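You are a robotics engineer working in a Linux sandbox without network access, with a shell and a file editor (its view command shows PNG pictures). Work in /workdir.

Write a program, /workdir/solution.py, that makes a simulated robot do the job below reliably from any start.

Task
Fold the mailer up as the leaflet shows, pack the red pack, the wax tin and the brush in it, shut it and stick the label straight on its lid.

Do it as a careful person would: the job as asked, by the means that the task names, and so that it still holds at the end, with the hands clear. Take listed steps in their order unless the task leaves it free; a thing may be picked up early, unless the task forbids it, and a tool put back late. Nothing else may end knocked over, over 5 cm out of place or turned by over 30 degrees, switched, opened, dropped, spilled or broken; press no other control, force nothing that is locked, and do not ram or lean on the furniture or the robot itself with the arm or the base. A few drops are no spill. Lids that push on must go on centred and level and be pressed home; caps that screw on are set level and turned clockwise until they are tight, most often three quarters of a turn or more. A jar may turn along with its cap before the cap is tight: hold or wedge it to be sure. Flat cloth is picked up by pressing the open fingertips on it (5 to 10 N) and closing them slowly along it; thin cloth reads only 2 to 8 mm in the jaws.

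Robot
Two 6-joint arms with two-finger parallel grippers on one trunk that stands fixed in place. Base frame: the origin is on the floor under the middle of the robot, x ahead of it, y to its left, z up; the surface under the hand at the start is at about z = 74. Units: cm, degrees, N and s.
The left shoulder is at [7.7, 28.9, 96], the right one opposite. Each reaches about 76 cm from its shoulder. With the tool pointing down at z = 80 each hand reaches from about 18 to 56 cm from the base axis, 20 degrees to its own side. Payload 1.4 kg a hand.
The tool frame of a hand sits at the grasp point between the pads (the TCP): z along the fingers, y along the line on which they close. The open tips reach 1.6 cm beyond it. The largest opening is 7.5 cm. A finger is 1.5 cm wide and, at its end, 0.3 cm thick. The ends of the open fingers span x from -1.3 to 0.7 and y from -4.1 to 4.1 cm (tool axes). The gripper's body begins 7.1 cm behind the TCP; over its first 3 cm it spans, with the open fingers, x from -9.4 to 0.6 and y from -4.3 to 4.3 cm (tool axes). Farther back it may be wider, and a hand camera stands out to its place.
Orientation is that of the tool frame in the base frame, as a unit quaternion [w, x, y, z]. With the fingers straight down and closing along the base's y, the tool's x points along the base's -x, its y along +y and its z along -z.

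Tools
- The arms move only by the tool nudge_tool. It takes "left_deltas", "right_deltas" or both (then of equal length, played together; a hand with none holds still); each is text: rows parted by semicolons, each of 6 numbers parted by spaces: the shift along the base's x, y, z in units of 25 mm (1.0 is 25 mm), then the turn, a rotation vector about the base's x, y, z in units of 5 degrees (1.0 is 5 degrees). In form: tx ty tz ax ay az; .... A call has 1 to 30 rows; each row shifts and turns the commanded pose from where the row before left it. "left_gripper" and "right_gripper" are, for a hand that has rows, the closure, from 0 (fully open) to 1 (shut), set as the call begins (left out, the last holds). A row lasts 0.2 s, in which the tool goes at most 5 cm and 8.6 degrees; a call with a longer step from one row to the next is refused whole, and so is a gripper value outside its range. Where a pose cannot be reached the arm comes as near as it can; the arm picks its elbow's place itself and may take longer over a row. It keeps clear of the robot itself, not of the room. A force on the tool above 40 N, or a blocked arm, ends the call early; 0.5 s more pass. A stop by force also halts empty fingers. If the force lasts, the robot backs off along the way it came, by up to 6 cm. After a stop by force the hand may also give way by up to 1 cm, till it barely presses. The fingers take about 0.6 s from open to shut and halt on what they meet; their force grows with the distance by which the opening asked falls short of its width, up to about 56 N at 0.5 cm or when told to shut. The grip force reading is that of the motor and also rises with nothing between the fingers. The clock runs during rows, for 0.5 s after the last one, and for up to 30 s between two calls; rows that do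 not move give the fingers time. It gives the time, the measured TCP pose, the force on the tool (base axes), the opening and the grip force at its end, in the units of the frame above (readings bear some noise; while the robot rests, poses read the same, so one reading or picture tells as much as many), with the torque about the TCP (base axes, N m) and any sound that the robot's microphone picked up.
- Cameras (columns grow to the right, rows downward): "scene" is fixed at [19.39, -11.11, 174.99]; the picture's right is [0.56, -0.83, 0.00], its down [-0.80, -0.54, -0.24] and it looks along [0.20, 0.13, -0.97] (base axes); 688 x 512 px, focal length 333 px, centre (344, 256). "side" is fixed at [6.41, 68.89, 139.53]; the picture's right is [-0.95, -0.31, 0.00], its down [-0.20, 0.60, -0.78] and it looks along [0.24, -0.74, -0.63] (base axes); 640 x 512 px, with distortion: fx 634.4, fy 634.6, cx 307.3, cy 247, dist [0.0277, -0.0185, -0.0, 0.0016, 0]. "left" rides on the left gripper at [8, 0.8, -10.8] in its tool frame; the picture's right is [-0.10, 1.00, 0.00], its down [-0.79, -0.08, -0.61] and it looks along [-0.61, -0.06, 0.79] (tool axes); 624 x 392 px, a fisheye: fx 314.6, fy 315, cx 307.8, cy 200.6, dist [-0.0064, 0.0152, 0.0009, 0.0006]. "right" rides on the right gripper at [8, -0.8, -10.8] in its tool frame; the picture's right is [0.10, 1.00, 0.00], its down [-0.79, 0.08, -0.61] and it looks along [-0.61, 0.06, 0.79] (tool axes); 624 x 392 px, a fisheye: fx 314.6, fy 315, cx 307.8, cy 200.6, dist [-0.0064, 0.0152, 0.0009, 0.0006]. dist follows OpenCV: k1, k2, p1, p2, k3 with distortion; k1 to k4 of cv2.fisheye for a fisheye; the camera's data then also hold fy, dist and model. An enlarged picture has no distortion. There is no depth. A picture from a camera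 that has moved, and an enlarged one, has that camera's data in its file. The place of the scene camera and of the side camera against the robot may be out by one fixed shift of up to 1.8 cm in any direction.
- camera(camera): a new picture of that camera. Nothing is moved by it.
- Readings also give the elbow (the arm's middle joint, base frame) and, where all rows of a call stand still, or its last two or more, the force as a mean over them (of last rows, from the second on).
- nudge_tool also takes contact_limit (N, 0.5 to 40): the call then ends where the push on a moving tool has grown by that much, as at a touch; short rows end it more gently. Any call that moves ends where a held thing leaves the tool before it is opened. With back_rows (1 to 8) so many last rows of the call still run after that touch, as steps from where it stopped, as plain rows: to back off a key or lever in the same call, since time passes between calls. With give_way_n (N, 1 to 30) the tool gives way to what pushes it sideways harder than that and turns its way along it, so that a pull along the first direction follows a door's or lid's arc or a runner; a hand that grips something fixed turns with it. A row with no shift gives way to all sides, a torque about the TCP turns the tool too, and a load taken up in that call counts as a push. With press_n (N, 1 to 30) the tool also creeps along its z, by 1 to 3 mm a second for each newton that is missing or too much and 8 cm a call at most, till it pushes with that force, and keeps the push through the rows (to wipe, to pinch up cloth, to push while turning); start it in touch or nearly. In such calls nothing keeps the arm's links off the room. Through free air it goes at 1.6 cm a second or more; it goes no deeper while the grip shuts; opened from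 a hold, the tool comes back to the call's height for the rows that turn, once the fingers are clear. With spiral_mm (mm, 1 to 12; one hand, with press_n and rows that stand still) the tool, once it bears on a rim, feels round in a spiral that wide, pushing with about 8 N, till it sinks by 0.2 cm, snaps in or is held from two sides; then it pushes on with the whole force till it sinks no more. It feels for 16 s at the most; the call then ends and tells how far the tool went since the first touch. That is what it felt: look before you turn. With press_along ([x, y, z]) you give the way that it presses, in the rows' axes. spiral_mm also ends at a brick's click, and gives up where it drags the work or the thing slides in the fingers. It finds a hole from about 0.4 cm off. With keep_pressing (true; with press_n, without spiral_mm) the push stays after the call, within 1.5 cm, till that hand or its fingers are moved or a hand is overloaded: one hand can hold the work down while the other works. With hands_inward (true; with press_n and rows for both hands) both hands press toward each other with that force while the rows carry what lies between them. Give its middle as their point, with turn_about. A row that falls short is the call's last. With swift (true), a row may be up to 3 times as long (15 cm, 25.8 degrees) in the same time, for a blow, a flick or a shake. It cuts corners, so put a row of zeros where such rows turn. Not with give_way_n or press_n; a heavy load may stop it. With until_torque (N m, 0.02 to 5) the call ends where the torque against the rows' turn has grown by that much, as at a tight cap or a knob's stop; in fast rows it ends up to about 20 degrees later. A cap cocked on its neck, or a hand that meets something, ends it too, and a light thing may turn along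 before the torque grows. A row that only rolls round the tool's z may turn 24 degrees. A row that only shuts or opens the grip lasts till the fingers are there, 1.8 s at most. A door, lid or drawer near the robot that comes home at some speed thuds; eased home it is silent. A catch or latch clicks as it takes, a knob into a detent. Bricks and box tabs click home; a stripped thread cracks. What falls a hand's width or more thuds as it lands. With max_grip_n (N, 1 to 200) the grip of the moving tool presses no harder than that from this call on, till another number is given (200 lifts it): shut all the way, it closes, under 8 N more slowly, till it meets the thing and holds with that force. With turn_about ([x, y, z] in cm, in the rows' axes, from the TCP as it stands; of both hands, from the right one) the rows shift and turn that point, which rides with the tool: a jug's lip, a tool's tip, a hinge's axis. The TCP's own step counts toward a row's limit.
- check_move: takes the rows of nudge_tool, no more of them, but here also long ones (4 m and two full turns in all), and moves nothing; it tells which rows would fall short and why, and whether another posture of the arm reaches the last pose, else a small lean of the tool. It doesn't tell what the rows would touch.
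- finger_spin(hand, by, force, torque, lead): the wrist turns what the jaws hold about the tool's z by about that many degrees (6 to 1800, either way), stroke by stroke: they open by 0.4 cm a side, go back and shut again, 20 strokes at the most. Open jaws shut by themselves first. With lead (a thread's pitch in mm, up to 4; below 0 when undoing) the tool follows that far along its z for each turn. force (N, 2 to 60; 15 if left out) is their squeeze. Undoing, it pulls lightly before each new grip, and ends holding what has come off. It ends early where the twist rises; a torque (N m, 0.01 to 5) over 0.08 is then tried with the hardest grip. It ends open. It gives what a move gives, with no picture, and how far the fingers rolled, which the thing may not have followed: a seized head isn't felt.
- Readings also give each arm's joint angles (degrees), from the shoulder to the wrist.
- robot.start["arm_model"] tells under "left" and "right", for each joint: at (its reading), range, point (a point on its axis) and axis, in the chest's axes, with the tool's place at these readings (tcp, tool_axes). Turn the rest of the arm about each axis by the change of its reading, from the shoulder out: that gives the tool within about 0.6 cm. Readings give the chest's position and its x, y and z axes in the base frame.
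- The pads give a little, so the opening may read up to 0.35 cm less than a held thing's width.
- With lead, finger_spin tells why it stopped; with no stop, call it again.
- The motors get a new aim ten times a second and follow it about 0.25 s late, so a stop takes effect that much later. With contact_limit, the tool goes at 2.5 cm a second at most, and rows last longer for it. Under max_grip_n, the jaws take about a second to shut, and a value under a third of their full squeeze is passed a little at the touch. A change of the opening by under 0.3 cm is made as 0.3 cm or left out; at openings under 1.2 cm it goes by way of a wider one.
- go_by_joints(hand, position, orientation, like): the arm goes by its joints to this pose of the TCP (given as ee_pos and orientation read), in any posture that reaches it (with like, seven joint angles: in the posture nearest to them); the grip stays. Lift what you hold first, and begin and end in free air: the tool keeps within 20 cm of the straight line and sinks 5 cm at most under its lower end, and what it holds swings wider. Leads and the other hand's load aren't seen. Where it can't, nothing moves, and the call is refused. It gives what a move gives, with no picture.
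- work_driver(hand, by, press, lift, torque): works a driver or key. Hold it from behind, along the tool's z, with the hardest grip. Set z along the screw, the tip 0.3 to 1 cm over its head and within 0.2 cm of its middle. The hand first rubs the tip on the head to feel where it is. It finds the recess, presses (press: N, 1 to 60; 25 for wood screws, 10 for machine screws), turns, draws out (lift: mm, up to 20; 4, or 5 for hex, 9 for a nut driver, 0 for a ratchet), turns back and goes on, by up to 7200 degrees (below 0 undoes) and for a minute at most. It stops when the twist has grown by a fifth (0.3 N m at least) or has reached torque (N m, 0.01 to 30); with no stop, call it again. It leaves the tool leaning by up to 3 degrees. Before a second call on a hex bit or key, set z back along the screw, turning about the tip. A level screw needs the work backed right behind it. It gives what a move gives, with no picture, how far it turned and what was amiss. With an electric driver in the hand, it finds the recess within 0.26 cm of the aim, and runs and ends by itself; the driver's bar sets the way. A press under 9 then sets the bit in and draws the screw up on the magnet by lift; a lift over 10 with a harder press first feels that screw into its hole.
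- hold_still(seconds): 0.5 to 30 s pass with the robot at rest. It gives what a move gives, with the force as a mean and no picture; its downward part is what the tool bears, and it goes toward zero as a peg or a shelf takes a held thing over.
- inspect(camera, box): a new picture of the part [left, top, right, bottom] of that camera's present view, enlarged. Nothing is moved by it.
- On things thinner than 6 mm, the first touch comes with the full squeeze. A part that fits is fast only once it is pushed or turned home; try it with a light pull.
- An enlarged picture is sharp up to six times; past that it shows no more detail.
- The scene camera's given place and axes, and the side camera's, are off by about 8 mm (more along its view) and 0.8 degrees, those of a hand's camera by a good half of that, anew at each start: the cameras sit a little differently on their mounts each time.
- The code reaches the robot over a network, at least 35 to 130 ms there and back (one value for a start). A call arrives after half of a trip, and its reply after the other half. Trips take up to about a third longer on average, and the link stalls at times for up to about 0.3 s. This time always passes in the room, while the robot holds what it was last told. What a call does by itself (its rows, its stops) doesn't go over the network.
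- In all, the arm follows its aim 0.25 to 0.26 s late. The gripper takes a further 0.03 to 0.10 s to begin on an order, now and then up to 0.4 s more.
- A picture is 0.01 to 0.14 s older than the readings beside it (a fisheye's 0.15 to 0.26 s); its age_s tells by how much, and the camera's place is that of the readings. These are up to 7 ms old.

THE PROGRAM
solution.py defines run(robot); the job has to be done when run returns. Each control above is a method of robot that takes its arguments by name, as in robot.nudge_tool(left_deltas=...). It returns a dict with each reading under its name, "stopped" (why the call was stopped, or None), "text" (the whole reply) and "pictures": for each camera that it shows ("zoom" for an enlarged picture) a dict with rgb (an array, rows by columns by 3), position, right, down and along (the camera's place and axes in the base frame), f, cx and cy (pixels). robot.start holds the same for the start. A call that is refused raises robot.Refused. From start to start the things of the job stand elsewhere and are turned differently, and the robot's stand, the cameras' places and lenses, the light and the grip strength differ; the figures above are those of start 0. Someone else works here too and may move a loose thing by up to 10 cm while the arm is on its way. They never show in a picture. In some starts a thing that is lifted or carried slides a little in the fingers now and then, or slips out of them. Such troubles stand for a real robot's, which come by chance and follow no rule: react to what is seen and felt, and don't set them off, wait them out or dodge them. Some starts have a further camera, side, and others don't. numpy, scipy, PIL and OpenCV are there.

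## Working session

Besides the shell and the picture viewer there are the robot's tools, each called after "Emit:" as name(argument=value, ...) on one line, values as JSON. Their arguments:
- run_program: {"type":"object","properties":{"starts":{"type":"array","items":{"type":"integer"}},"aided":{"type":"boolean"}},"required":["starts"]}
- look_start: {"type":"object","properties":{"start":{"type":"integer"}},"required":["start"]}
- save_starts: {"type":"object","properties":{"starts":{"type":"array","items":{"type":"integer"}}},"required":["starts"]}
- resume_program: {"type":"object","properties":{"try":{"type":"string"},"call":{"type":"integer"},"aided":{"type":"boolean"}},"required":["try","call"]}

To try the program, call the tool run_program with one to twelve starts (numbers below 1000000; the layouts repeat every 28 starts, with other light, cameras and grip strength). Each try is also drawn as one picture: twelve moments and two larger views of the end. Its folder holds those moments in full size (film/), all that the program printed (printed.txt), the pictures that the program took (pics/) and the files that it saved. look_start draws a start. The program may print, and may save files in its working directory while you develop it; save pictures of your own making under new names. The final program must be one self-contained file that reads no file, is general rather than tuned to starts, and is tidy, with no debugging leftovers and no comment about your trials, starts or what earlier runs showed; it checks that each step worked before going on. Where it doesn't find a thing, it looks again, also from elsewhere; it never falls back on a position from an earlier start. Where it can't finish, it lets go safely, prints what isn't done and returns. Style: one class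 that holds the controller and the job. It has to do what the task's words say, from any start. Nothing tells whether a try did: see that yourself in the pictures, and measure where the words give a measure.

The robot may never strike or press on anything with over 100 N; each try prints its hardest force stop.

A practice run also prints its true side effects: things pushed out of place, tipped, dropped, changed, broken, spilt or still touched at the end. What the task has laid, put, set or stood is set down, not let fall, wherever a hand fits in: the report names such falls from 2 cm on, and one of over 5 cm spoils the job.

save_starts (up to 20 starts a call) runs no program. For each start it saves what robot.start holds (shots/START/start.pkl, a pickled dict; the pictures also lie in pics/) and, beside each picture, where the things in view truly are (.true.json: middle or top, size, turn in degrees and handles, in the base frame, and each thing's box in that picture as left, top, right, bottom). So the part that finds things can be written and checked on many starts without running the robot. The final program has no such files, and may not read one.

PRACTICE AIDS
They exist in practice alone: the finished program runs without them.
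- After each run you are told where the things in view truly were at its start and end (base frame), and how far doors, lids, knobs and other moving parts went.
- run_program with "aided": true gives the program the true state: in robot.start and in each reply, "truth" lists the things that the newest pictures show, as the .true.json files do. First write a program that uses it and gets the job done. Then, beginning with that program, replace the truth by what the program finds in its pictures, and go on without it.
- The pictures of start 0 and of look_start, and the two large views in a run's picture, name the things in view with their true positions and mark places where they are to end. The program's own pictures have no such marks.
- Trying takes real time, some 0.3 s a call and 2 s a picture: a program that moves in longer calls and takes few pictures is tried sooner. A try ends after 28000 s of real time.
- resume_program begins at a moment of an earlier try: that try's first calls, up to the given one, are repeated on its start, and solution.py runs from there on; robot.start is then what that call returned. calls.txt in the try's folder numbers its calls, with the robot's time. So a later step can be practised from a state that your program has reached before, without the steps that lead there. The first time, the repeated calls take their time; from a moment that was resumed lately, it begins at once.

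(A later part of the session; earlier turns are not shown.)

View /workdir/tmp/m_scene_0.png

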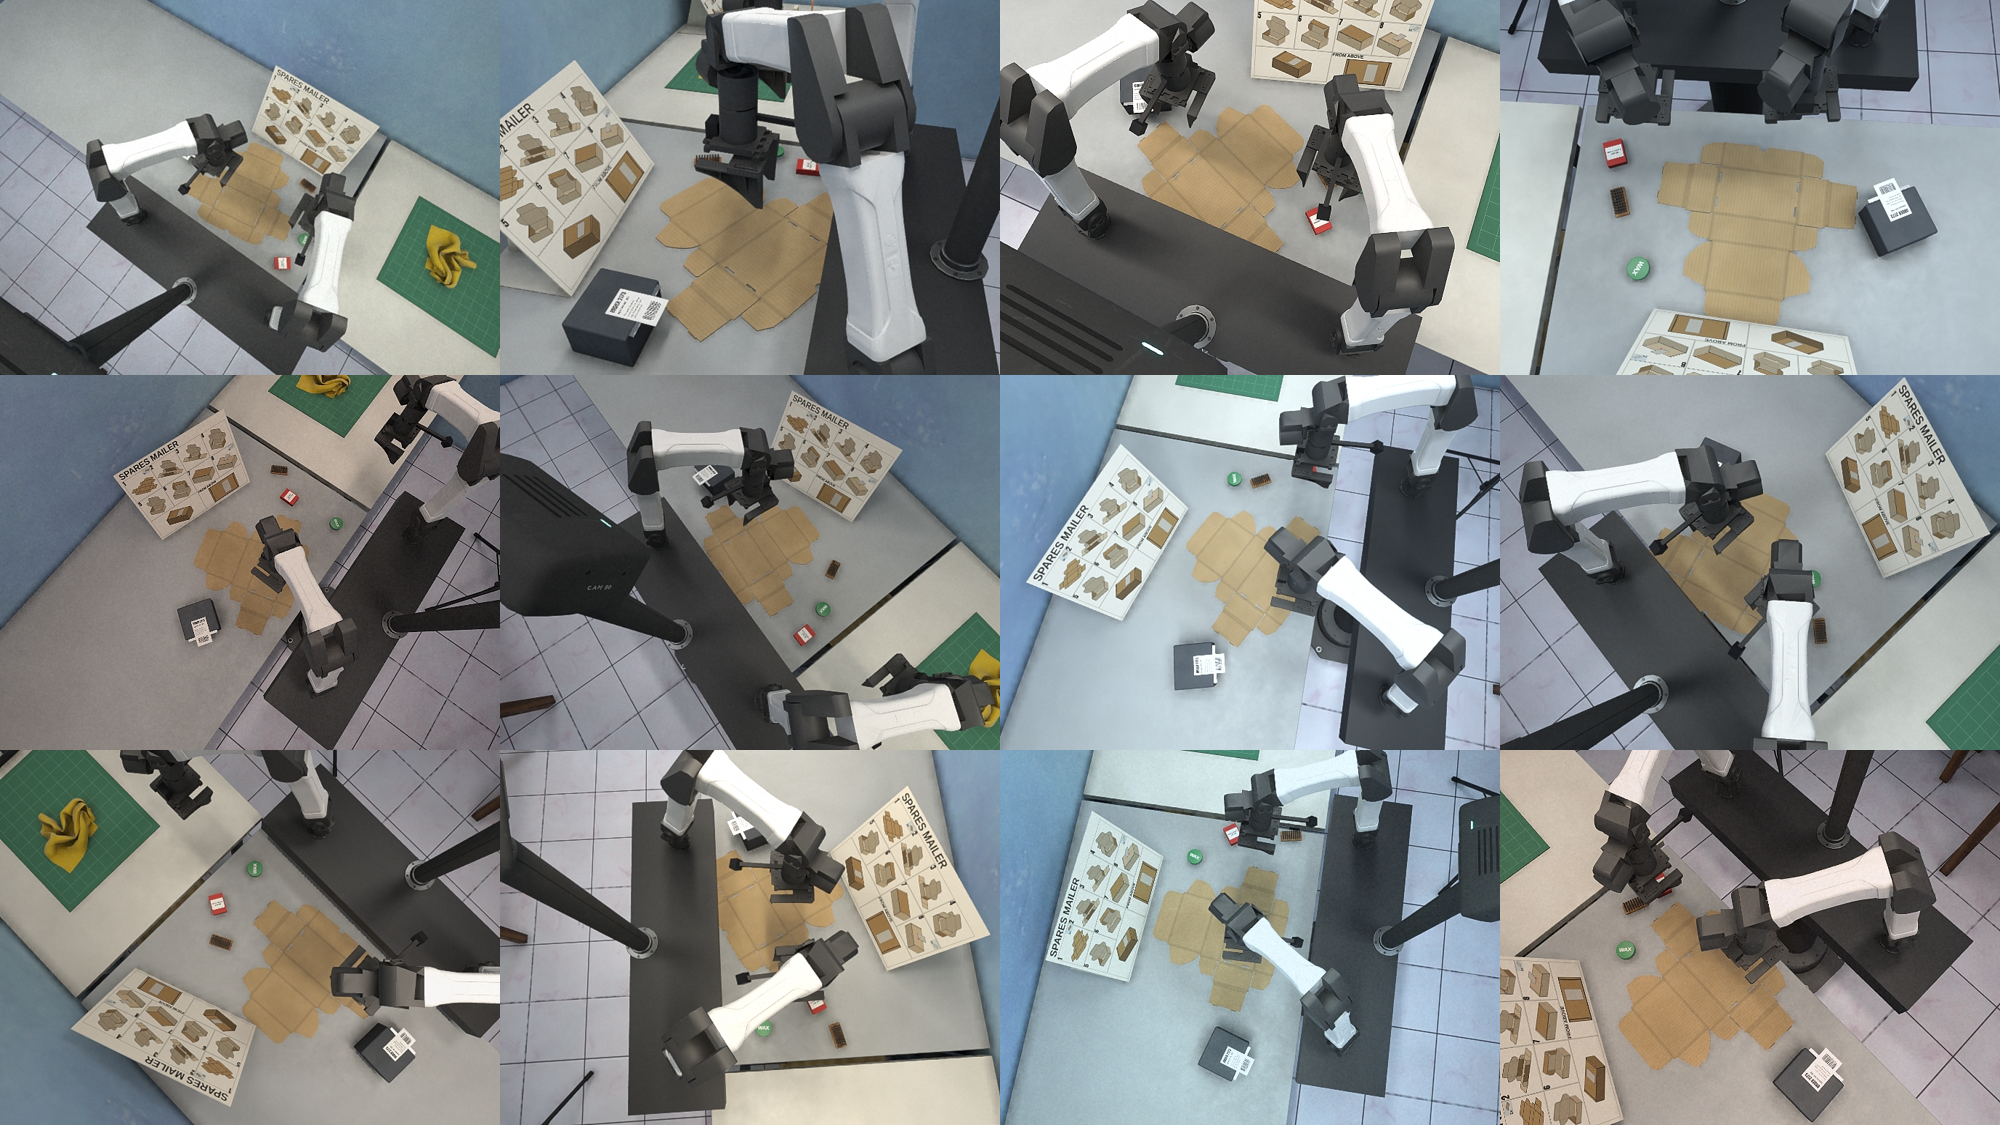

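```bash
cd /workdir; cat > solution.py <<'E'
import numpy as np
from PIL import Image
def run(robot):
    s=robot.start
    r=robot.nudge_tool(left_deltas=";".join(["-0.2 1 0.1 0 0 0"]*18),right_deltas=";".join(["-0.2 -0.7 0.1 0 0 0"]*18))
    print(r['text'])
    print(r.keys(), r['pictures'].keys())
    for c in ['scene','side']:
        r=robot.camera(camera=c); print(r['text'])
    for b in [[30,90,270,330],[120,90,260,210],[30,190,170,310],[70,140,200,250],[100,240,230,340],[150,160,270,270],[210,140,410,380],[190,350,320,450]]:
        r=robot.inspect(camera='scene',box=b); print(r['text'], r['pictures']['zoom']['rgb'].shape,{k:v for k,v in r['pictures']['zoom'].items() if k!='rgb'})
E
```

```text
(no output)
```

Emit:
run_program(starts=[6], aided=true)

```text
start 6: the program ran to its end; ended at 6 s after 11 calls; force stops 0; side effects: none; picture: runs/003_start6/film.png
truly, at the start (base frame, cm): mailer middle [43.1, 3.5, 74.1], turned -115.0 degrees; red pack middle [37.4, -36.6, 74.8], turned -68.0 degrees; mailer inside top [43.4, 3.3, 74.3], turned -115.0 degrees; wax tin middle [61.2, -28.1, 74.8], turned -71.0 degrees; brush middle [52.3, -29.5, 74.9], turned -58.0 degrees; label middle [54.4, 32.4, 81.5], turned -73.0 degrees; mailer front wall middle [35.1, 7.2, 74.1], turned to 0.0 degrees (shut 90.0, open 0.0); mailer right inner wall middle [34.7, -14.6, 74.1], turned to 0.0 degrees (shut 90.0, open 0.0); mailer left front ear middle [40.2, 18.0, 74.1], turned to -0.0 degrees (shut 90.0, open 0.0); mailer right wall top middle [36.2, -11.5, 74.1], turned to 0.0 degrees (shut 90.0, open 0.0); mailer right front ear middle [30.2, -3.8, 74.1], turned to -0.0 degrees (shut 90.0, open 0.0); mailer right outer wall middle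 [37.6, -8.3, 74.1], turned to -0.0 degrees (shut 90.0, open 0.0); mailer left outer wall middle [48.5, 15.3, 74.1], turned to -0.0 degrees (shut 90.0, open 0.0); mailer right back ear middle [45.9, -11.0, 74.1], turned to 0.0 degrees (shut 90.0, open 0.0); mailer left wall top middle [50.0, 18.4, 74.1], turned to 0.0 degrees (shut 90.0, open 0.0); mailer back wall middle [51.1, -0.2, 74.1], turned to -0.0 degrees (shut 90.0, open 0.0)
truly, at the end (base frame, cm): mailer middle [43.1, 3.5, 74.1], turned -115.0 degrees; red pack middle [37.4, -36.6, 74.8], turned -68.0 degrees; mailer inside top [43.4, 3.3, 74.3], turned -115.0 degrees; wax tin middle [61.2, -28.1, 74.8], turned -71.0 degrees; brush middle [52.3, -29.5, 74.9], turned -58.0 degrees; label middle [54.4, 32.4, 81.5], turned -73.0 degrees
truly, parts that move: mailer front wall turns from 90 (shut) to 0 (open) degrees: 0 at the start, 0 to 0 on the way, 0 at the end; mailer right inner wall turns from 90 (shut) to 0 (open) degrees: 0 at the start, 0 to 0 on the way, 0 at the end; mailer left front ear turns from 90 (shut) to 0 (open) degrees: -0 at the start, -0 to -0 on the way, -0 at the end; mailer right wall top turns from 90 (shut) to 0 (open) degrees: 0 at the start, 0 to 0 on the way, 0 at the end; mailer right front ear turns from 90 (shut) to 0 (open) degrees: -0 at the start, -0 to -0 on the way, -0 at the end; mailer right outer wall turns from 90 (shut) to 0 (open) degrees: -0 at the start, -0 to -0 on the way, -0 at the end; mailer left outer wall turns from 90 (shut) to 0 (open) degrees: -0 at the start, -0 to -0 on the way, -0 at the end; mailer right back ear turns from 90 (shut) to 0 (open) degrees: 0 at the start, 0 to 0 on the way, 0 at the end
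 z of", "right joints allow a turn about the tool's z of", 'chest position', 'chest axes', 'truth', 'pictures']) dict_keys([])
taken
taken
2.13 times; it has an f, cx and cy of its own (512, 688, 3) {'position': array([ 43.1 ,  27.95, 175.7 ]), 'right': array([-0.9778, -0.2093,  0.    ]), 'down': array([-0.2022,  0.9447, -0.2581]), 'along': array([ 0.054 , -0.2524, -0.9661]), 'f': 958.6, 'cx': 733.9, 'cy': 354.1, 'age_s': 0.118}
4.27 times; it has an f, cx and cy of its own (512, 688, 3) {'position': array([ 43.1 ,  27.95, 175.7 ]), 'right': array([-0.9778, -0.2093,  0.    ]), 'down': array([-0.2022,  0.9447, -0.2581]), 'along': array([ 0.054 , -0.2524, -0.9661]), 'f': 1917.2, 'cx': 1001.1, 'cy': 708.3, 'age_s': 0.111}
4.27 times; it has an f, cx and cy of its own (512, 688, 3) {'position': array([ 43.1 ,  27.95, 175.7 ]), 'right': array([-0.9778, -0.2093,  0.    ]), 'down': array([-0.2022,  0.9447, -0.2581]), 'along': array([ 0.054 , -0.2524, -0.9661]), 'f': 1917.2, 'cx': 1385.1, 'cy': 281.6, 'age_s': 0.095}
4.66 times; it has an f, cx and cy of its own (512, 688, 3) {'position': array([ 43.1 ,  27.95, 175.7 ]), 'right': array([-0.9778, -0.2093,  0.    ]), 'down': array([-0.2022,  0.9447, -0.2581]), 'along': array([ 0.054 , -0.2524, -0.9661]), 'f': 2091.5, 'cx': 1316.8, 'cy': 539.9, 'age_s': 0.112}
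5.12 times; it has an f, cx and cy of its own (512, 688, 3) {'position': array([ 43.1 ,  27.95, 175.7 ]), 'right': array([-0.9778, -0.2093,  0.    ]), 'down': array([-0.2022,  0.9447, -0.2581]), 'along': array([ 0.054 , -0.2524, -0.9661]), 'f': 2300.6, 'cx': 1260.5, 'cy': 81.9, 'age_s': 0.096}
4.66 times; it has an f, cx and cy of its own (512, 688, 3) {'position': array([ 43.1 ,  27.95, 175.7 ]), 'right': array([-0.9778, -0.2093,  0.    ]), 'down': array([-0.2022,  0.9447, -0.2581]), 'along': array([ 0.054 , -0.2524, -0.9661]), 'f': 2091.5, 'cx': 967.7, 'cy': 446.8, 'age_s': 0.103}
2.13 times; it has an f, cx and cy of its own (512, 688, 3) {'position': array([ 43.1 ,  27.95, 175.7 ]), 'right': array([-0.9778, -0.2093,  0.    ]), 'down': array([-0.2022,  0.9447, -0.2581]), 'along': array([ 0.054 , -0.2524, -0.9661]), 'f': 958.6, 'cx': 416.5, 'cy': 247.5, 'age_s': 0.12}
5.12 times; it has an f, cx and cy of its own (512, 688, 3) {'position': array([ 43.1 ,  27.95, 175.7 ]), 'right': array([-0.9778, -0.2093,  0.    ]), 'down': array([-0.2022,  0.9447, -0.2581]), 'along': array([ 0.054 , -0.2524, -0.9661]), 'f': 2300.6, 'cx': 799.7, 'cy': -481.3, 'age_s': 0.093}
```

```bash
cd /workdir; ls -R runs/003_start6; cat runs/003_start6/printed.txt | head -40; cat runs/003_start6/calls.txt | cut -c1-200; python3 -c "
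from PIL import Image
import glob
fs=sorted(glob.glob('runs/003_start6/pics/*zoom*.png'))
M=Image.new('RGB',(688*3,512*3))
for i,f in enumerate(fs): M.paste(Image.open(f),(i%3*688,i//3*512))
M.save('tmp/a.png')"
```

```text
runs/003_start6:
calls.txt
film
film.png
pics
printed.txt
solution.py

runs/003_start6/film:
00_0s.png
01_0s.png
02_0s.png
03_4s.png
04_4s.png
05_4s.png
06_4s.png
07_4s.png
08_4s.png
09_6s.png
10_6s.png
11_6s.png

runs/003_start6/pics:
000_left.json
000_left.png
000_right.json
000_right.png
000_scene.json
000_scene.png
000_side.json
000_side.png
002_scene.json
002_scene.png
003_side.json
003_side.png
004_zoom.json
004_zoom.png
005_zoom.json
005_zoom.png
006_zoom.json
006_zoom.png
007_zoom.json
007_zoom.png
008_zoom.json
008_zoom.png
009_zoom.json
009_zoom.png
010_zoom.json
010_zoom.png
011_zoom.json
011_zoom.png
time_s: 4.2
left_ee_pos: [23.01, 55.5, 102.61]
left_orientation: [0.006, -0.01, 1.0, 0.011]
left_force: [-3.2, -3.2, -2.4]
left_ft_torque: [0.03, -0.05, 0.06]
left_gripper_width: 7.5
left_finger_force: 0.1
left_joint angles: [-49.9, 13.2, 0.0, 79.2, 86.2, 90.3, -48.9]
left_elbow: [11.21, 36.1, 121.7]
right_ee_pos: [23.8, -52.49, 102.78]
right_orientation: [0.0, 0.004, 1.0, -0.002]
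right_force: [-3.0, 4.6, -3.2]
right_ft_torque: [-0.06, -0.01, -0.04]
right_gripper_width: 7.5
right_finger_force: 0.0
right_joint angles: [-45.4, 10.5, 0.0, 82.1, 87.2, 90.1, -44.9]
right_elbow: [10.79, -34.81, 122.0]
right hand out of reach, approached as far as the arm can: row 18 (row 18: joint 4 at its end (1 is at the shoulder); short by 1.0 cm and 0.0 degrees)
left joints allow a turn about the tool's z of: [60.0, -20.0]
right joints allow a turn about the tool's z of: [20.0, -70.0]
chest position: [0.0, -0.01, 96.0]
chest axes: [[1.0, 0.0, 0.0], [0.0, 1.0, 0.0], [0.0, 0.0, 1.0]]
dict_keys(['stopped', 'text', 'time_s', 'left_ee_pos', 'left_orientation', 'left_force', 'left_ft_torque', 'left_gripper_width', 'left_finger_force', 'left_joint angles', 'left_elbow', 'right_ee_pos', 'right_orientation', 'right_force', 'right_ft_torque', 'right_gripper_width', 'right_finger_force', 'right_joint angles', 'right_elbow', 'right hand out of reach, approached as far as the arm can', "left joints allow a turn about the tool's z of", "right joints allow a turn about the tool's z of", 'chest position', 'chest axes', 'truth', 'pictures']) dict_keys([])
taken
taken
2.13 times; it has an f, cx and cy of its own (512, 688, 3) {'position': array([ 43.1 ,  27.95, 175.7 ]), 'right': array([-0.9778, -0.2093,  0.    ]), 'down': array([-0.2022,  0.9447, -0.2581]), 'along': array([ 0.054 , -0.2524, -0.9661]), 'f': 958.6, 'cx': 733.9, 'cy': 354.1, 'age_s': 0.118}
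4.27 times; it has an f, cx and cy of its own (512, 688, 3) {'position': array([ 43.1 ,  27.95, 175.7 ]), 'right': array([-0.9778, -0.2093,  0.    ]), 'down': array([-0.2022,  0.9447, -0.2581]), 'along': array([ 0.054 , -0.2524, -0.9661]), 'f': 1917.2, 'cx': 1001.1, 'cy': 708.3, 'age_s': 0.111}
4.27 times; it has an f, cx and cy of its own (512, 688, 3) {'position': array([ 43.1 ,  27.95, 175.7 ]), 'right': array([-0.9778, -0.2093,  0.    ]), 'down': array([-0.2022,  0.9447, -0.2581]), 'along': array([ 0.054 , -0.2524, -0.9661]), 'f': 1917.2, 'cx': 1385.1, 'cy': 281.6, 'age_s': 0.095}
4.66 times; it has an f, cx and cy of its own (512, 688, 3) {'position': array([ 43.1 ,  27.95, 175.7 ]), 'right': array([-0.9778, -0.2093,  0.    ]), 'down': array([-0.2022,  0.9447, -0.2581]), 'along': array([ 0.054 , -0.2524, -0.9661]), 'f': 2091.5, 'cx': 1316.8, 'cy': 539.9, 'age_s': 0.112}
5.12 times; it has an f, cx and cy of its own (512, 688, 3) {'position': array([ 43.1 ,  27.95, 175.7 ]), 'right': array([-0.9778, -0.2093,  0.    ]), 'down': array([-0.2022,  0.9447, -0.2581]), 'along': array([ 0.054 , -0.2524, -0.9661]), 'f': 2300.6, 'cx': 1260.5, 'cy': 81.9, 'age_s': 0.096}
4.66 times; it has an f, cx and cy of its own (512, 688, 3) {'position': array([ 43.1 ,  27.95, 175.7 ]), 'right': array([-0.9778, -0.2093,  0.    ]), 'down': array([-0.2022,  0.9447, -0.2581]), 'along': array([ 0.054 , -0.2524, -0.9661]), 'f': 2091.5, 'cx': 967.7, 'cy': 446.8, 'age_s': 0.103}
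2.13 times; it has an f, cx and cy of its own (512, 688, 3) {'position': array([ 43.1 ,  27.95, 175.7 ]), 'right': array([-0.9778, -0.2093,  0.    ]), 'down': array([-0.2022,  0.9447, -0.2581]), 'along': array([ 0.054 , -0.2524, -0.9661]), 'f': 958.6, 'cx': 416.5, 'cy': 247.5, 'age_s': 0.12}
5.12 times; it has an f, cx and cy of its own (512, 688, 3) {'position': array([ 43.1 ,  27.95, 175.7 ]), 'right': array([-0.9778, -0.2093,  0.    ]), 'down': array([-0.2022,  0.9447, -0.2581]), 'along': array([ 0.054 , -0.2524, -0.9661]), 'f': 2300.6, 'cx': 799.7, 'cy': -481.3, 'age_s': 0.093}
1 4.2 s nudge_tool
2 4.3 s camera
3 4.5 s camera
4 4.7 s inspect
5 4.9 s inspect
6 5.0 s inspect
7 5.2 s inspect
8 5.3 s inspect
9 5.5 s inspect
10 5.6 s inspect
11 5.7 s inspect
```

View /workdir/tmp/a.png

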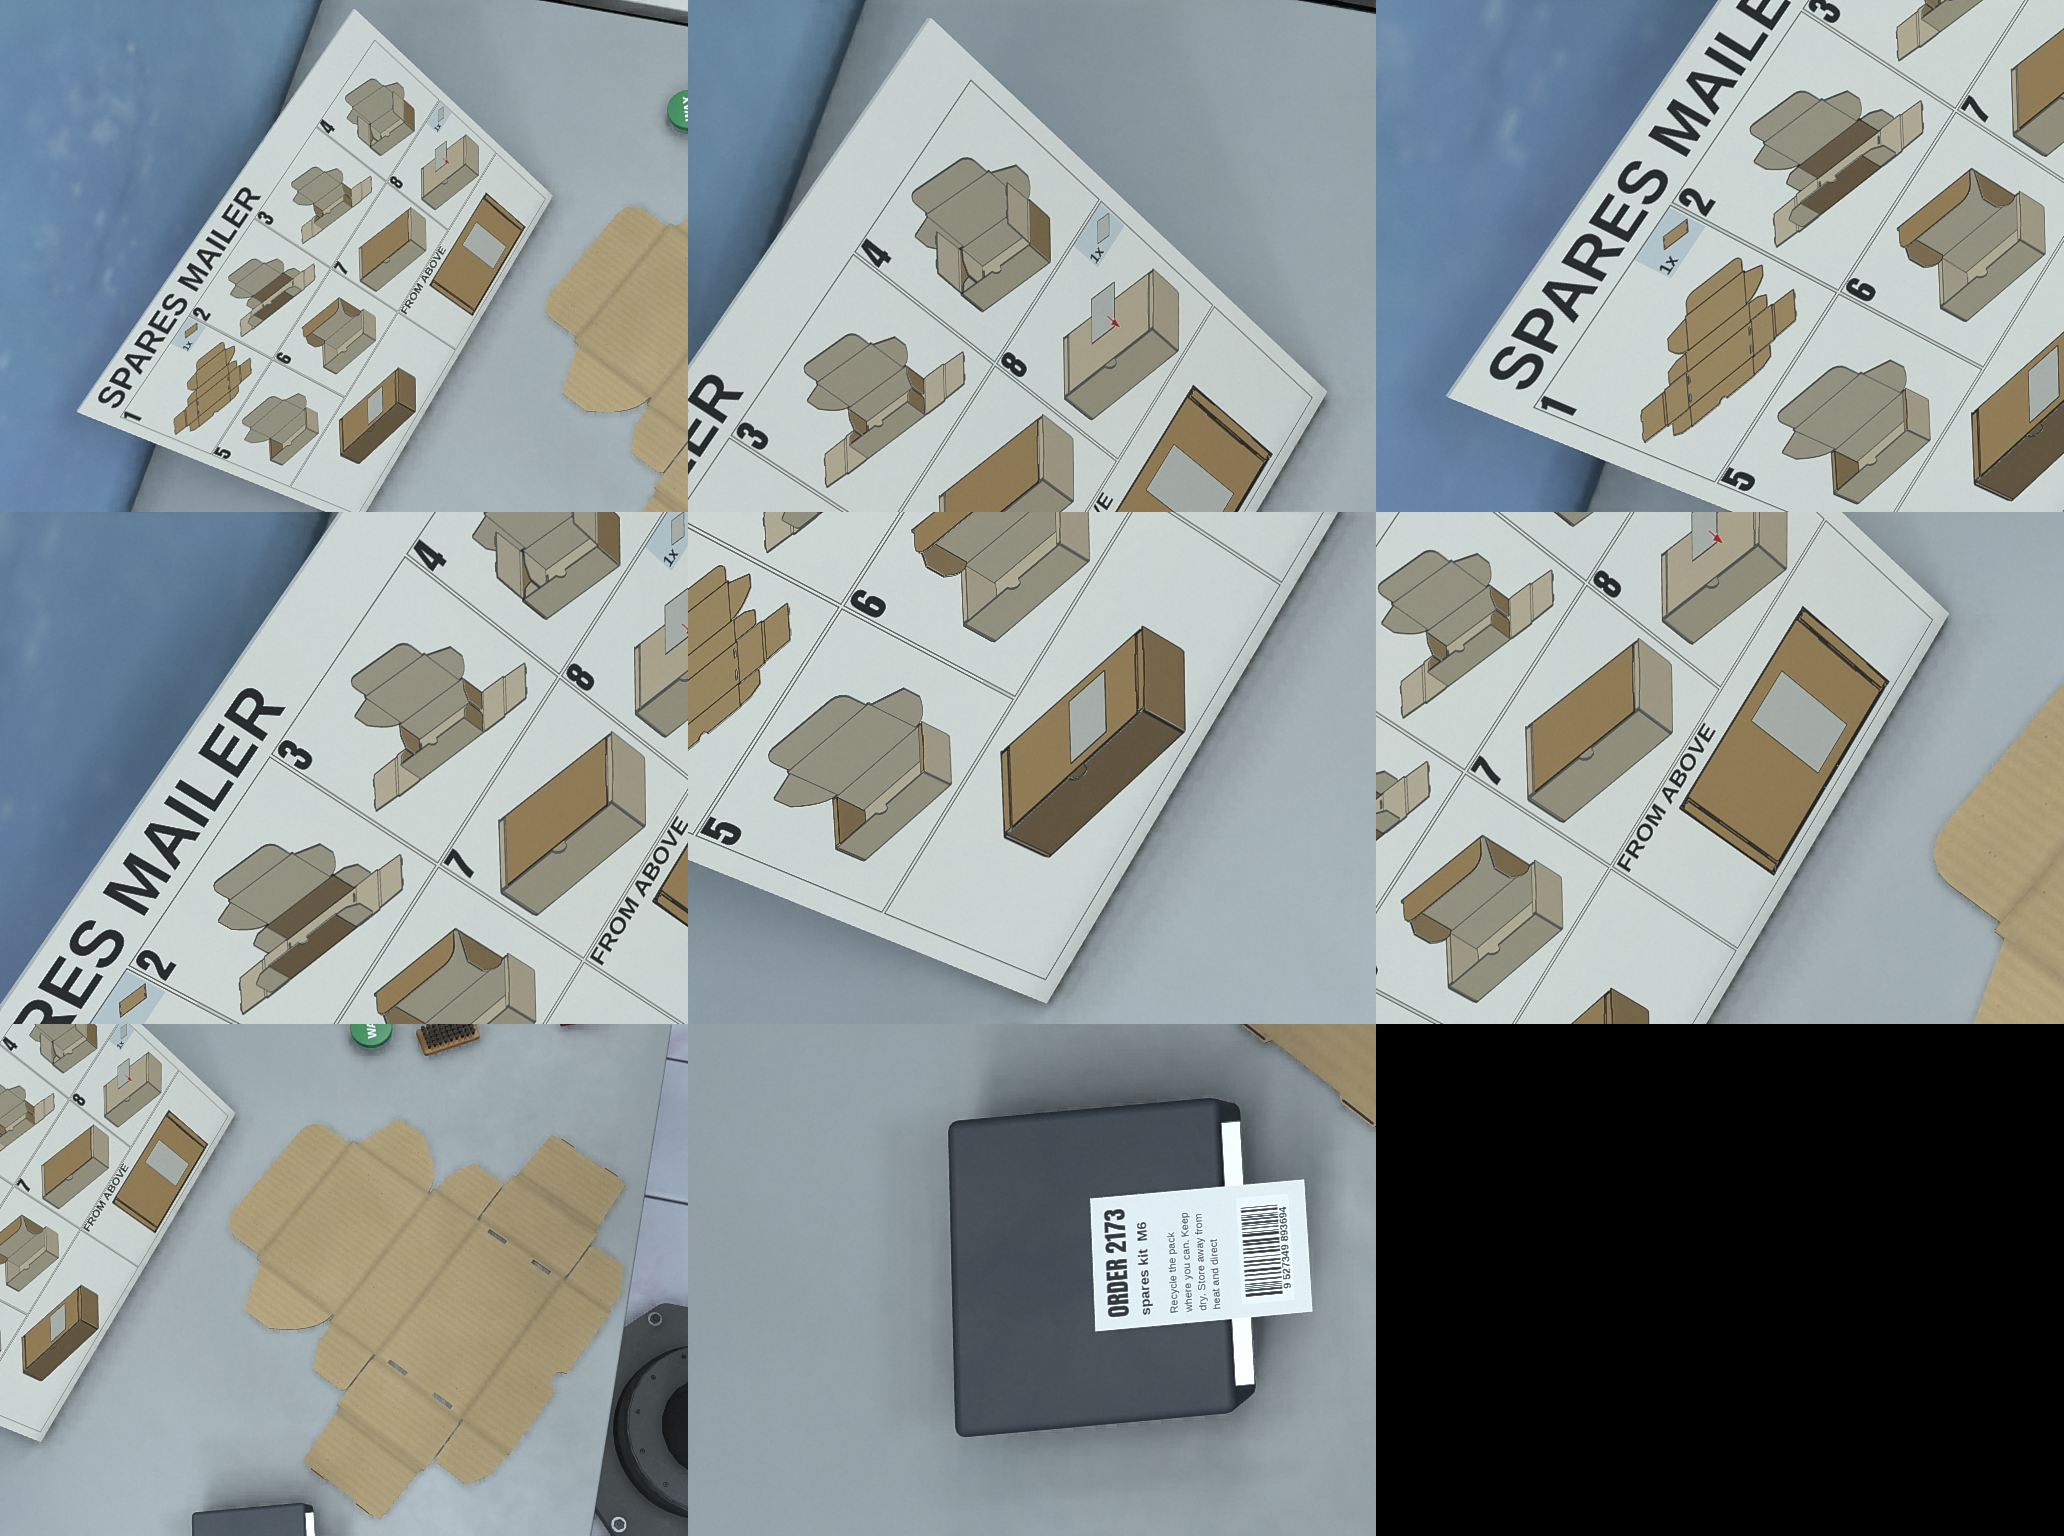

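```bash
cd /workdir; pip list 2>/dev/null | head -40; mkdir -p dev; cat > dev/u.py <<'E'
import numpy as np, json, cv2, glob
from PIL import Image
def load(f):
    d=json.load(open(f.replace('.png','.json')))
    d={k:(np.array(v) if isinstance(v,list) else v) for k,v in d.items()}
    d['rgb']=np.array(Image.open(f).convert('RGB')); return d
def proj(p,P):
    P=np.asarray(P,float); R=np.array([p['right'],p['down'],p['along']]); c=(P-p['position'])@R.T
    x=c[...,0]/c[...,2]; y=c[...,1]/c[...,2]; m=p.get('model')
    if m=='fisheye':
        r=np.hypot(c[...,0],c[...,1])+1e-12; t=np.arctan2(r,c[...,2]); k=p['dist']
        td=t*(1+k[0]*t**2+k[1]*t**4+k[2]*t**6+k[3]*t**8); x=c[...,0]/r*td; y=c[...,1]/r*td
    elif m=='radial':
        k=p['dist']; r2=x*x+y*y; g=1+k[0]*r2+k[1]*r2**2+k[4]*r2**3
        x,y=x*g+2*k[2]*x*y+k[3]*(r2+2*x*x), y*g+k[2]*(r2+2*y*y)+2*k[3]*x*y
    return np.stack([p['f']*x+p['cx'],p.get('fy',p['f'])*y+p['cy']],-1)
def mont(fs,out,n=3,size=None):
    ims=[Image.open(f) if isinstance(f,str) else Image.fromarray(f) for f in fs]
    if size: ims=[i.resize((int(i.width*size),int(i.height*size)),Image.LANCZOS) for i in ims]
    W=max(i.width for i in ims);H=max(i.height for i in ims)
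    M=Image.new('RGB',(W*min(n,len(ims)),H*((len(ims)+n-1)//n)))
    for k,i in enumerate(ims): M.paste(i,(k%n*W,k//n*H))
    M.save(out)
E
cd dev; python3 -c "
from u import *
p=load('../runs/003_start6/pics/010_zoom.png')
th=np.radians(-115+90); c=np.array([43.1,3.5,74.3]); U=np.array([np.cos(th),np.sin(th),0]);V=np.array([-np.sin(th),np.cos(th),0])
S=26
u=32-np.arange(47*S)/S; v=26-np.arange(52*S)/S
P=c+u[:,None,None]*U+v[None,:,None]*V
q=proj(p,P).astype(np.float32)
im=cv2.remap(p['rgb'],q[...,0],q[...,1],cv2.INTER_CUBIC)
for a in range(-15,32,5):
    cv2.line(im,(0,(32-a)*S),(52*S,(32-a)*S),(0,0,255),1); cv2.putText(im,str(a),(2,(32-a)*S),0,.5,(255,0,0))
for a in range(-25,26,5):
    cv2.line(im,((26-a)*S,0),((26-a)*S,47*S),(0,0,255),1); cv2.putText(im,str(a),((26-a)*S,12),0,.5,(255,0,0))
Image.fromarray(im).save('../tmp/a.png')
"
```

```text
(no output)
```

View /workdir/tmp/a.png

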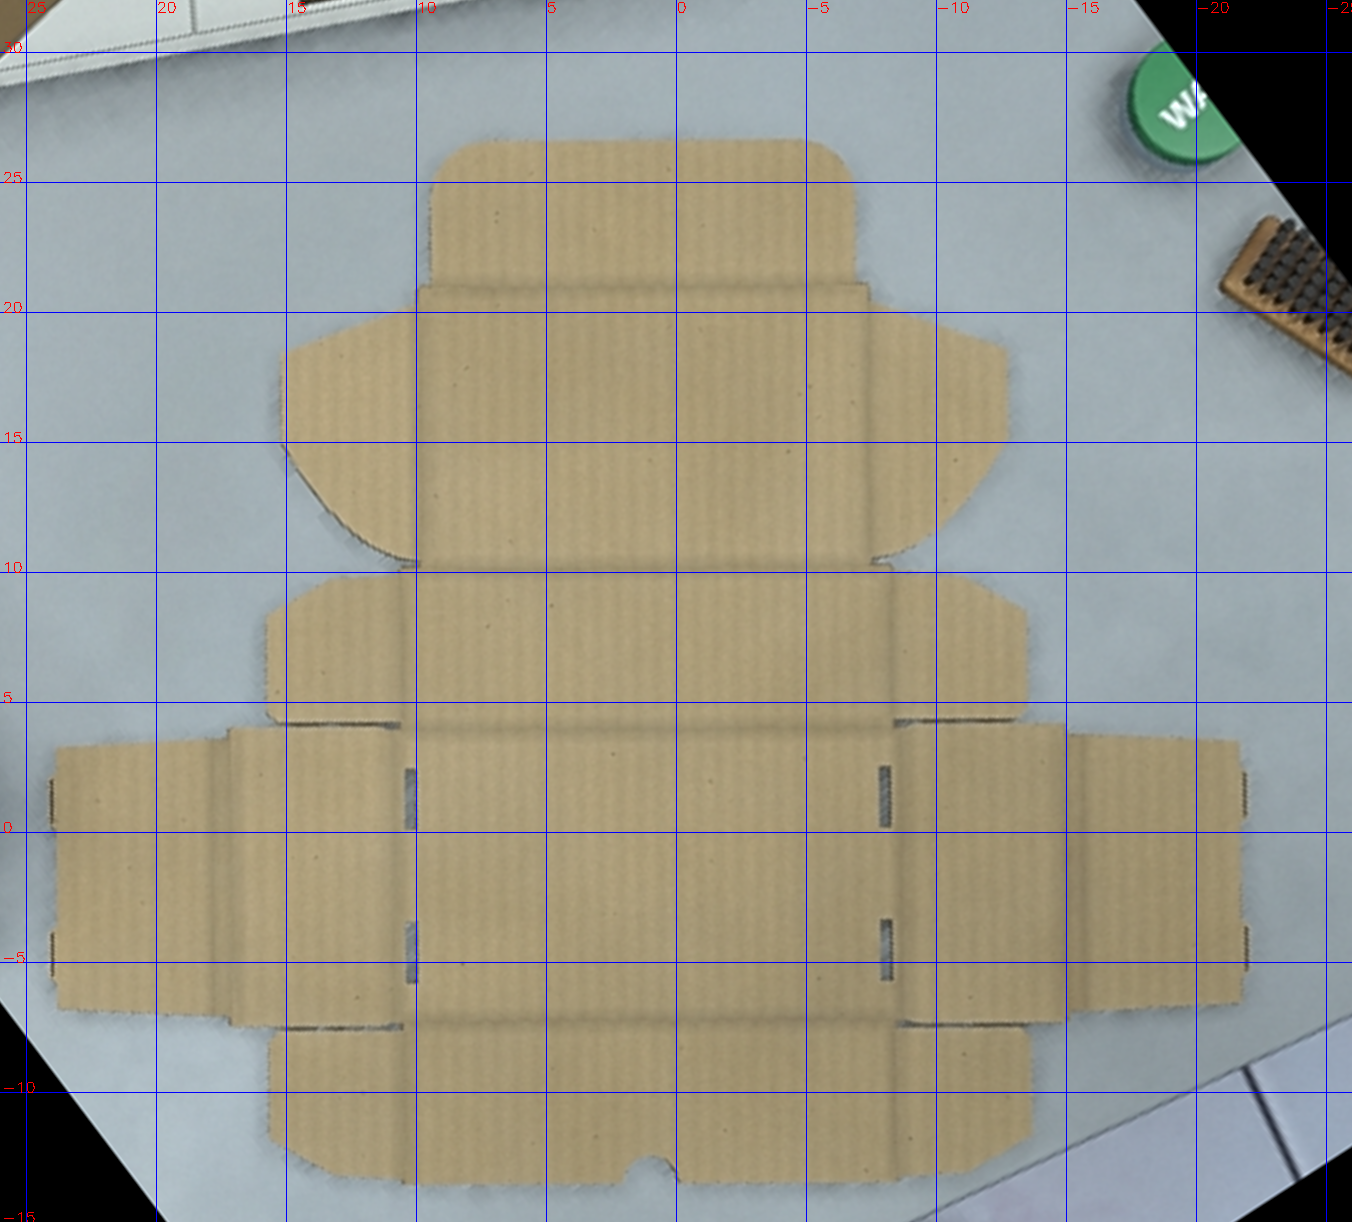

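```bash
cd /workdir/dev; python3 -c "
from u import *
from collections import defaultdict
A=defaultdict(list)
for s in range(28):
    T={}
    for f in glob.glob(f'../shots/{s}/pics/*.true.json'):
        for t in json.load(open(f))['things']: T[t['name']]=t
    c=np.array(T['mailer']['centre']); th=np.radians(T['mailer']['yaw']+90)
    R=np.array([[np.cos(th),np.sin(th),0],[-np.sin(th),np.cos(th),0],[0,0,1]])
    for n,t in T.items():
        if 'pivot' in t:
            A[n].append(np.r_[R@(t['pivot']-c),R@(t['centre']-c),R@(t.get('handles',[t['centre']])[0]-c)])
    print(s,c[:2],round(np.degrees(th)),[(n,np.round(R@(T[n]['centre']-c))[:2].tolist()) for n in ['red pack','wax tin','brush','label']], T['label']['yaw']-T['mailer']['yaw'])
for n in sorted(A): print(n,len(A[n]),np.round(np.mean(A[n],0),2))
"; python3 -c "import mujoco" ; python3 -c "import numba"; python3 -c "import matplotlib"; which gcc cc; free -g
```

```text
0 [31.3  2.7] 8 [('red pack', [-13.0, -26.0]), ('wax tin', [-1.0, -30.0]), ('brush', [20.0, -22.0]), ('label', [11.0, 29.0])] -6.0
1 [26.6 -4.7] -31 [('red pack', [14.0, -27.0]), ('wax tin', [24.0, -26.0]), ('brush', [33.0, -11.0]), ('label', [3.0, 29.0])] 31.0
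2 [24.8 12.3] -23 [('red pack', [16.0, -25.0]), ('wax tin', [30.0, -26.0]), ('brush', [25.0, -18.0]), ('label', [4.0, 28.0])] 52.0
3 [42.1  8.6] -4 [('red pack', [-6.0, -35.0]), ('wax tin', [20.0, -24.0]), ('brush', [6.0, -31.0]), ('label', [-1.0, 29.0])] 29.0
4 [38.9  7.8] 16 [('red pack', [3.0, -31.0]), ('wax tin', [-18.0, -27.0]), ('brush', [11.0, -41.0]), ('label', [14.0, 29.0])] -50.0
5 [29.3 11.1] -4 [('red pack', [1.0, -34.0]), ('wax tin', [12.0, -31.0]), ('brush', [24.0, -21.0]), ('label', [3.0, 34.0])] 7.0
6 [43.1  3.5] -25 [('red pack', [12.0, -39.0]), ('wax tin', [30.0, -21.0]), ('brush', [22.0, -26.0]), ('label', [-2.0, 31.0])] 42.0
7 [27.3 12. ] 21 [('red pack', [-12.0, -27.0]), ('wax tin', [11.0, -23.0]), ('brush', [-1.0, -31.0]), ('label', [24.0, 17.0])] 2.0
8 [31.3 -2.1] 5 [('red pack', [8.0, -35.0]), ('wax tin', [-9.0, -34.0]), ('brush', [16.0, -27.0]), ('label', [5.0, 33.0])] -6.0
9 [28.1  9.2] 27 [('red pack', [1.0, -32.0]), ('wax tin', [-16.0, -30.0]), ('brush', [2.0, -43.0]), ('label', [10.0, 26.0])] -7.0
10 [37.6  3.1] -7 [('red pack', [13.0, -32.0]), ('wax tin', [23.0, -21.0]), ('brush', [-6.0, -37.0]), ('label', [-9.0, 36.0])] -10.0
11 [40.7  4.3] 1 [('red pack', [-5.0, -30.0]), ('wax tin', [14.0, -22.0]), ('brush', [4.0, -30.0]), ('label', [-1.0, 35.0])] 2.0
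12 [35.5 -0.6] -6 [('red pack', [21.0, -33.0]), ('wax tin', [3.0, -30.0]), ('brush', [31.0, -14.0]), ('label', [15.0, 37.0])] 23.0
13 [38.2  1.7] 27 [('red pack', [-14.0, -26.0]), ('wax tin', [-3.0, -33.0]), ('brush', [9.0, -36.0]), ('label', [30.0, 19.0])] 9.0
14 [27.2 16.4] -21 [('red pack', [36.0, -24.0]), ('wax tin', [17.0, -25.0]), ('brush', [24.0, -19.0]), ('label', [-7.0, 32.0])] 54.0
15 [33.9 -0.5] 4 [('red pack', [7.0, -28.0]), ('wax tin', [15.0, -23.0]), ('brush', [25.0, -21.0]), ('label', [11.0, 31.0])] -9.0
16 [37.  -2.8] 5 [('red pack', [14.0, -32.0]), ('wax tin', [2.0, -29.0]), ('brush', [3.0, -37.0]), ('label', [10.0, 36.0])] 16.0
17 [32.8 17.3] 17 [('red pack', [-0.0, -35.0]), ('wax tin', [11.0, -24.0]), ('brush', [7.0, -39.0]), ('label', [21.0, 23.0])] -19.0
18 [22.3 -2.9] -10 [('red pack', [23.0, -16.0]), ('wax tin', [13.0, -24.0]), ('brush', [23.0, -28.0]), ('label', [12.0, 33.0])] 45.0
19 [30.   9.5] -20 [('red pack', [-0.0, -32.0]), ('wax tin', [26.0, -16.0]), ('brush', [15.0, -30.0]), ('label', [-16.0, 31.0])] 25.0
20 [37.8 13.5] -6 [('red pack', [7.0, -37.0]), ('wax tin', [-9.0, -31.0]), ('brush', [17.0, -22.0]), ('label', [7.0, 31.0])] 15.0
21 [37.6  8.9] -26 [('red pack', [28.0, -21.0]), ('wax tin', [12.0, -27.0]), ('brush', [3.0, -34.0]), ('label', [-2.0, 31.0])] 19.0
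22 [31.2  8.6] 7 [('red pack', [12.0, -23.0]), ('wax tin', [7.0, -33.0]), ('brush', [33.0, -24.0]), ('label', [11.0, 30.0])] -9.0
23 [29.3  5.1] 34 [('red pack', [-17.0, -29.0]), ('wax tin', [11.0, -26.0]), ('brush', [4.0, -35.0]), ('label', [17.0, 26.0])] -23.0
24 [29.9  1.1] 4 [('red pack', [9.0, -28.0]), ('wax tin', [17.0, -23.0]), ('brush', [31.0, -18.0]), ('label', [21.0, 36.0])] 28.0
25 [27.3  3.5] -13 [('red pack', [7.0, -30.0]), ('wax tin', [28.0, -18.0]), ('brush', [16.0, -41.0]), ('label', [7.0, 32.0])] -10.0
26 [32.8 -0.8] 22 [('red pack', [-15.0, -24.0]), ('wax tin', [23.0, -21.0]), ('brush', [14.0, -20.0]), ('label', [33.0, 26.0])] -41.0
27 [22.6 -0.6] -12 [('red pack', [18.0, -24.0]), ('wax tin', [36.0, -21.0]), ('brush', [30.0, -13.0]), ('label', [12.0, 30.0])] 30.0
mailer back wall 23 [5.65 0.   0.   8.81 0.   0.   8.81 0.   0.  ]
mailer front wall 24 [-5.66 -0.01  0.   -8.79  0.01  0.   -8.79  0.01  0.  ]
mailer left back ear 19 [ 8.86  9.49  0.    8.64 11.99  0.    8.25 13.93  0.  ]
mailer left front ear 24 [-8.88  9.48  0.   -8.66 11.99  0.   -8.28 13.94  0.  ]
mailer left inner wall 19 [0.000e+00 1.680e+01 0.000e+00 2.000e-02 1.991e+01 0.000e+00 0.000e+00
 2.223e+01 0.000e+00]
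mailer left lid wing 7 [17.27  8.71  0.   17.47 11.03  0.   18.59 13.28  0.  ]
mailer left outer wall 28 [-0.000e+00  9.820e+00  0.000e+00 -1.000e-02  1.301e+01  0.000e+00
 -1.000e-02  1.301e+01  0.000e+00]
mailer left wall top 24 [-0.02 16.12  0.   -0.   16.48  0.   -0.   16.48  0.  ]
mailer lid 6 [ 1.194e+01  1.000e-02  0.000e+00  1.743e+01 -0.000e+00  0.000e+00
  1.743e+01 -0.000e+00  0.000e+00]
mailer right back ear 17 [ 8.870e+00 -9.510e+00 -1.000e-02  8.650e+00 -1.200e+01 -1.000e-02
  8.260e+00 -1.395e+01 -1.000e-02]
mailer right front ear 19 [ -8.9   -9.49   0.    -8.7  -12.     0.    -8.3  -13.93   0.  ]
mailer right inner wall 21 [-1.000e-02 -1.681e+01  0.000e+00 -3.000e-02 -1.991e+01  0.000e+00
 -3.000e-02 -2.225e+01  0.000e+00]
mailer right lid wing 6 [ 17.28  -8.67   0.    17.5  -10.98   0.    18.65 -13.22   0.  ]
mailer right outer wall 22 [-1.000e-02 -9.830e+00  0.000e+00 -3.000e-02 -1.299e+01  0.000e+00
 -3.000e-02 -1.299e+01  0.000e+00]
mailer right wall top 21 [ -0.02 -16.14   0.    -0.02 -16.49   0.    -0.02 -16.49   0.  ]
               total        used        free      shared  buff/cache   available
Mem:               3           0           3           0           0           3
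Swap:              0           0           0Traceback (most recent call last):
  File "<string>", line 1, in <module>
    import numba
ModuleNotFoundError: No module named 'numba'
Traceback (most recent call last):
  File "<string>", line 1, in <module>
    import matplotlib
ModuleNotFoundError: No module named 'matplotlib'
which: no gcc in (/usr/local/sbin:/usr/local/bin:/usr/sbin:/usr/bin:/sbin:/bin)
which: no cc in (/usr/local/sbin:/usr/local/bin:/usr/sbin:/usr/bin:/sbin:/bin)
```

```bash
cd /workdir/dev; python3 -c "import mujoco; print(mujoco.__version__)"; python3 -c "
import pickle,numpy as np
for s in range(28):
    st=pickle.load(open(f'../shots/{s}/start.pkl','rb'))
    P=st['pictures']
    print(s,P['scene']['position'],P['scene']['f'],P['scene'].get('model'),'|',P['side']['position'],P['side']['f'],'|',P['left']['f'],P['left']['cx'],P['left']['rgb'].shape, st['left_gripper_width'])
"
```

```text
3.10.0
0 [ 19.39 -11.11 174.99] 332.7 None | [  6.41  68.89 139.53] 634.4 | 314.6 307.8 (392, 624, 3) 7.51
1 [ 14.86  56.96 139.09] 622.6 None | [ 70.5  -66.42 139.04] 539.1 | 314.6 307.8 (392, 624, 3) 7.5
2 [  6.12  -8.11 172.89] 540.4 None | [ 79.59 -24.49 160.45] 468.7 | 314.6 307.8 (392, 624, 3) 7.5
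3 [ 70.55  10.4  172.64] 614.6 None | [ 24.91  63.79 154.6 ] 666.8 | 314.6 307.8 (392, 624, 3) 7.49
4 [ 30.57  32.05 182.13] 410.4 None | [ 26.48 108.52 164.29] 704.9 | 314.6 307.8 (392, 624, 3) 7.5
5 [  7.57 -18.22 174.35] 401.5 None | [ 68.68 -49.57 157.66] 569.3 | 314.6 307.8 (392, 624, 3) 7.49
6 [ 43.1   27.95 175.7 ] 449.3 None | [ 11.26 127.46 186.98] 704.9 | 314.6 307.8 (392, 624, 3) 7.5
7 [ 22.2   -7.08 172.37] 478.4 None | [ 40.73  78.95 142.84] 641.7 | 314.6 307.8 (392, 624, 3) 7.49
8 [ 46.43 -15.89 181.92] 474.7 None | [ 23.35 -87.2  191.11] 704.9 | 314.6 307.8 (392, 624, 3) 7.49
9 [ 24.25 -19.15 174.12] 455.7 None | [ 67.29  55.95 148.72] 546.7 | 314.6 307.8 (392, 624, 3) 7.5
10 [ 30.57  29.9  215.9 ] 622.3 None | [ 20.83  72.69 151.26] 592.6 | 314.6 307.8 (392, 624, 3) 7.49
11 [ 53.02  31.45 181.54] 570.1 None | [ 17.31  72.   153.85] 580.5 | 314.6 307.8 (392, 624, 3) 7.5
12 [ 41.24  13.52 178.79] 400.0 None | [ 43.73  75.66 140.15] 578.8 | 314.6 307.8 (392, 624, 3) 7.51
13 [ 26.64 -26.72 174.8 ] 570.6 None | [ 15.32 -98.18 160.15] 704.9 | 314.6 307.8 (392, 624, 3) 7.5
14 [  6.66  52.48 207.96] 589.9 None | [ 66.28  64.35 158.51] 509.0 | 314.6 307.8 (392, 624, 3) 7.5
15 [ 62.81  13.8  169.87] 583.4 None | [ -4.01  86.46 160.28] 704.9 | 314.6 307.8 (392, 624, 3) 7.5
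16 [ 58.64 -24.76 177.19] 506.3 None | [-39.73  97.25 193.58] 704.9 | 314.6 307.8 (392, 624, 3) 7.5
17 [ 29.98 -19.73 176.65] 472.7 None | [  5.59  89.7  173.35] 704.9 | 314.6 307.8 (392, 624, 3) 7.5
18 [ 23.43  69.85 130.82] 656.0 None | [ 78.8   22.6  153.76] 531.6 | 314.6 307.8 (392, 624, 3) 7.5
19 [ 19.1  -15.65 177.28] 499.2 None | [ 10.12 -66.9  134.46] 535.3 | 314.6 307.8 (392, 624, 3) 7.5
20 [ 31.12  30.43 176.07] 399.6 None | [ 15.67 121.73 207.59] 704.9 | 314.6 307.8 (392, 624, 3) 7.5
21 [ 21.29  13.93 179.31] 529.1 None | [  4.88  78.86 135.22] 614.2 | 314.6 307.8 (392, 624, 3) 7.52
22 [ 15.12 -18.28 178.75] 643.7 None | [ 26.4   71.77 145.7 ] 562.7 | 314.6 307.8 (392, 624, 3) 7.49
23 [ 23.37 -25.64 175.29] 526.3 None | [  15.13 -103.23  152.96] 704.9 | 314.6 307.8 (392, 624, 3) 7.49
24 [ 38.09  39.87 168.62] 459.3 None | [  7.13 103.58 152.14] 704.9 | 314.6 307.8 (392, 624, 3) 7.51
25 [  3.02 -11.39 214.3 ] 703.4 None | [ 75.9  -67.56 195.11] 700.6 | 314.6 307.8 (392, 624, 3) 7.49
26 [ 16.93   0.85 217.13] 613.4 None | [  4.7   68.83 147.18] 570.4 | 314.6 307.8 (392, 624, 3) 7.5
27 [ 20.92  -1.71 175.9 ] 486.4 None | [ 15.26  60.96 147.64] 568.5 | 314.6 307.8 (392, 624, 3) 7.5
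```

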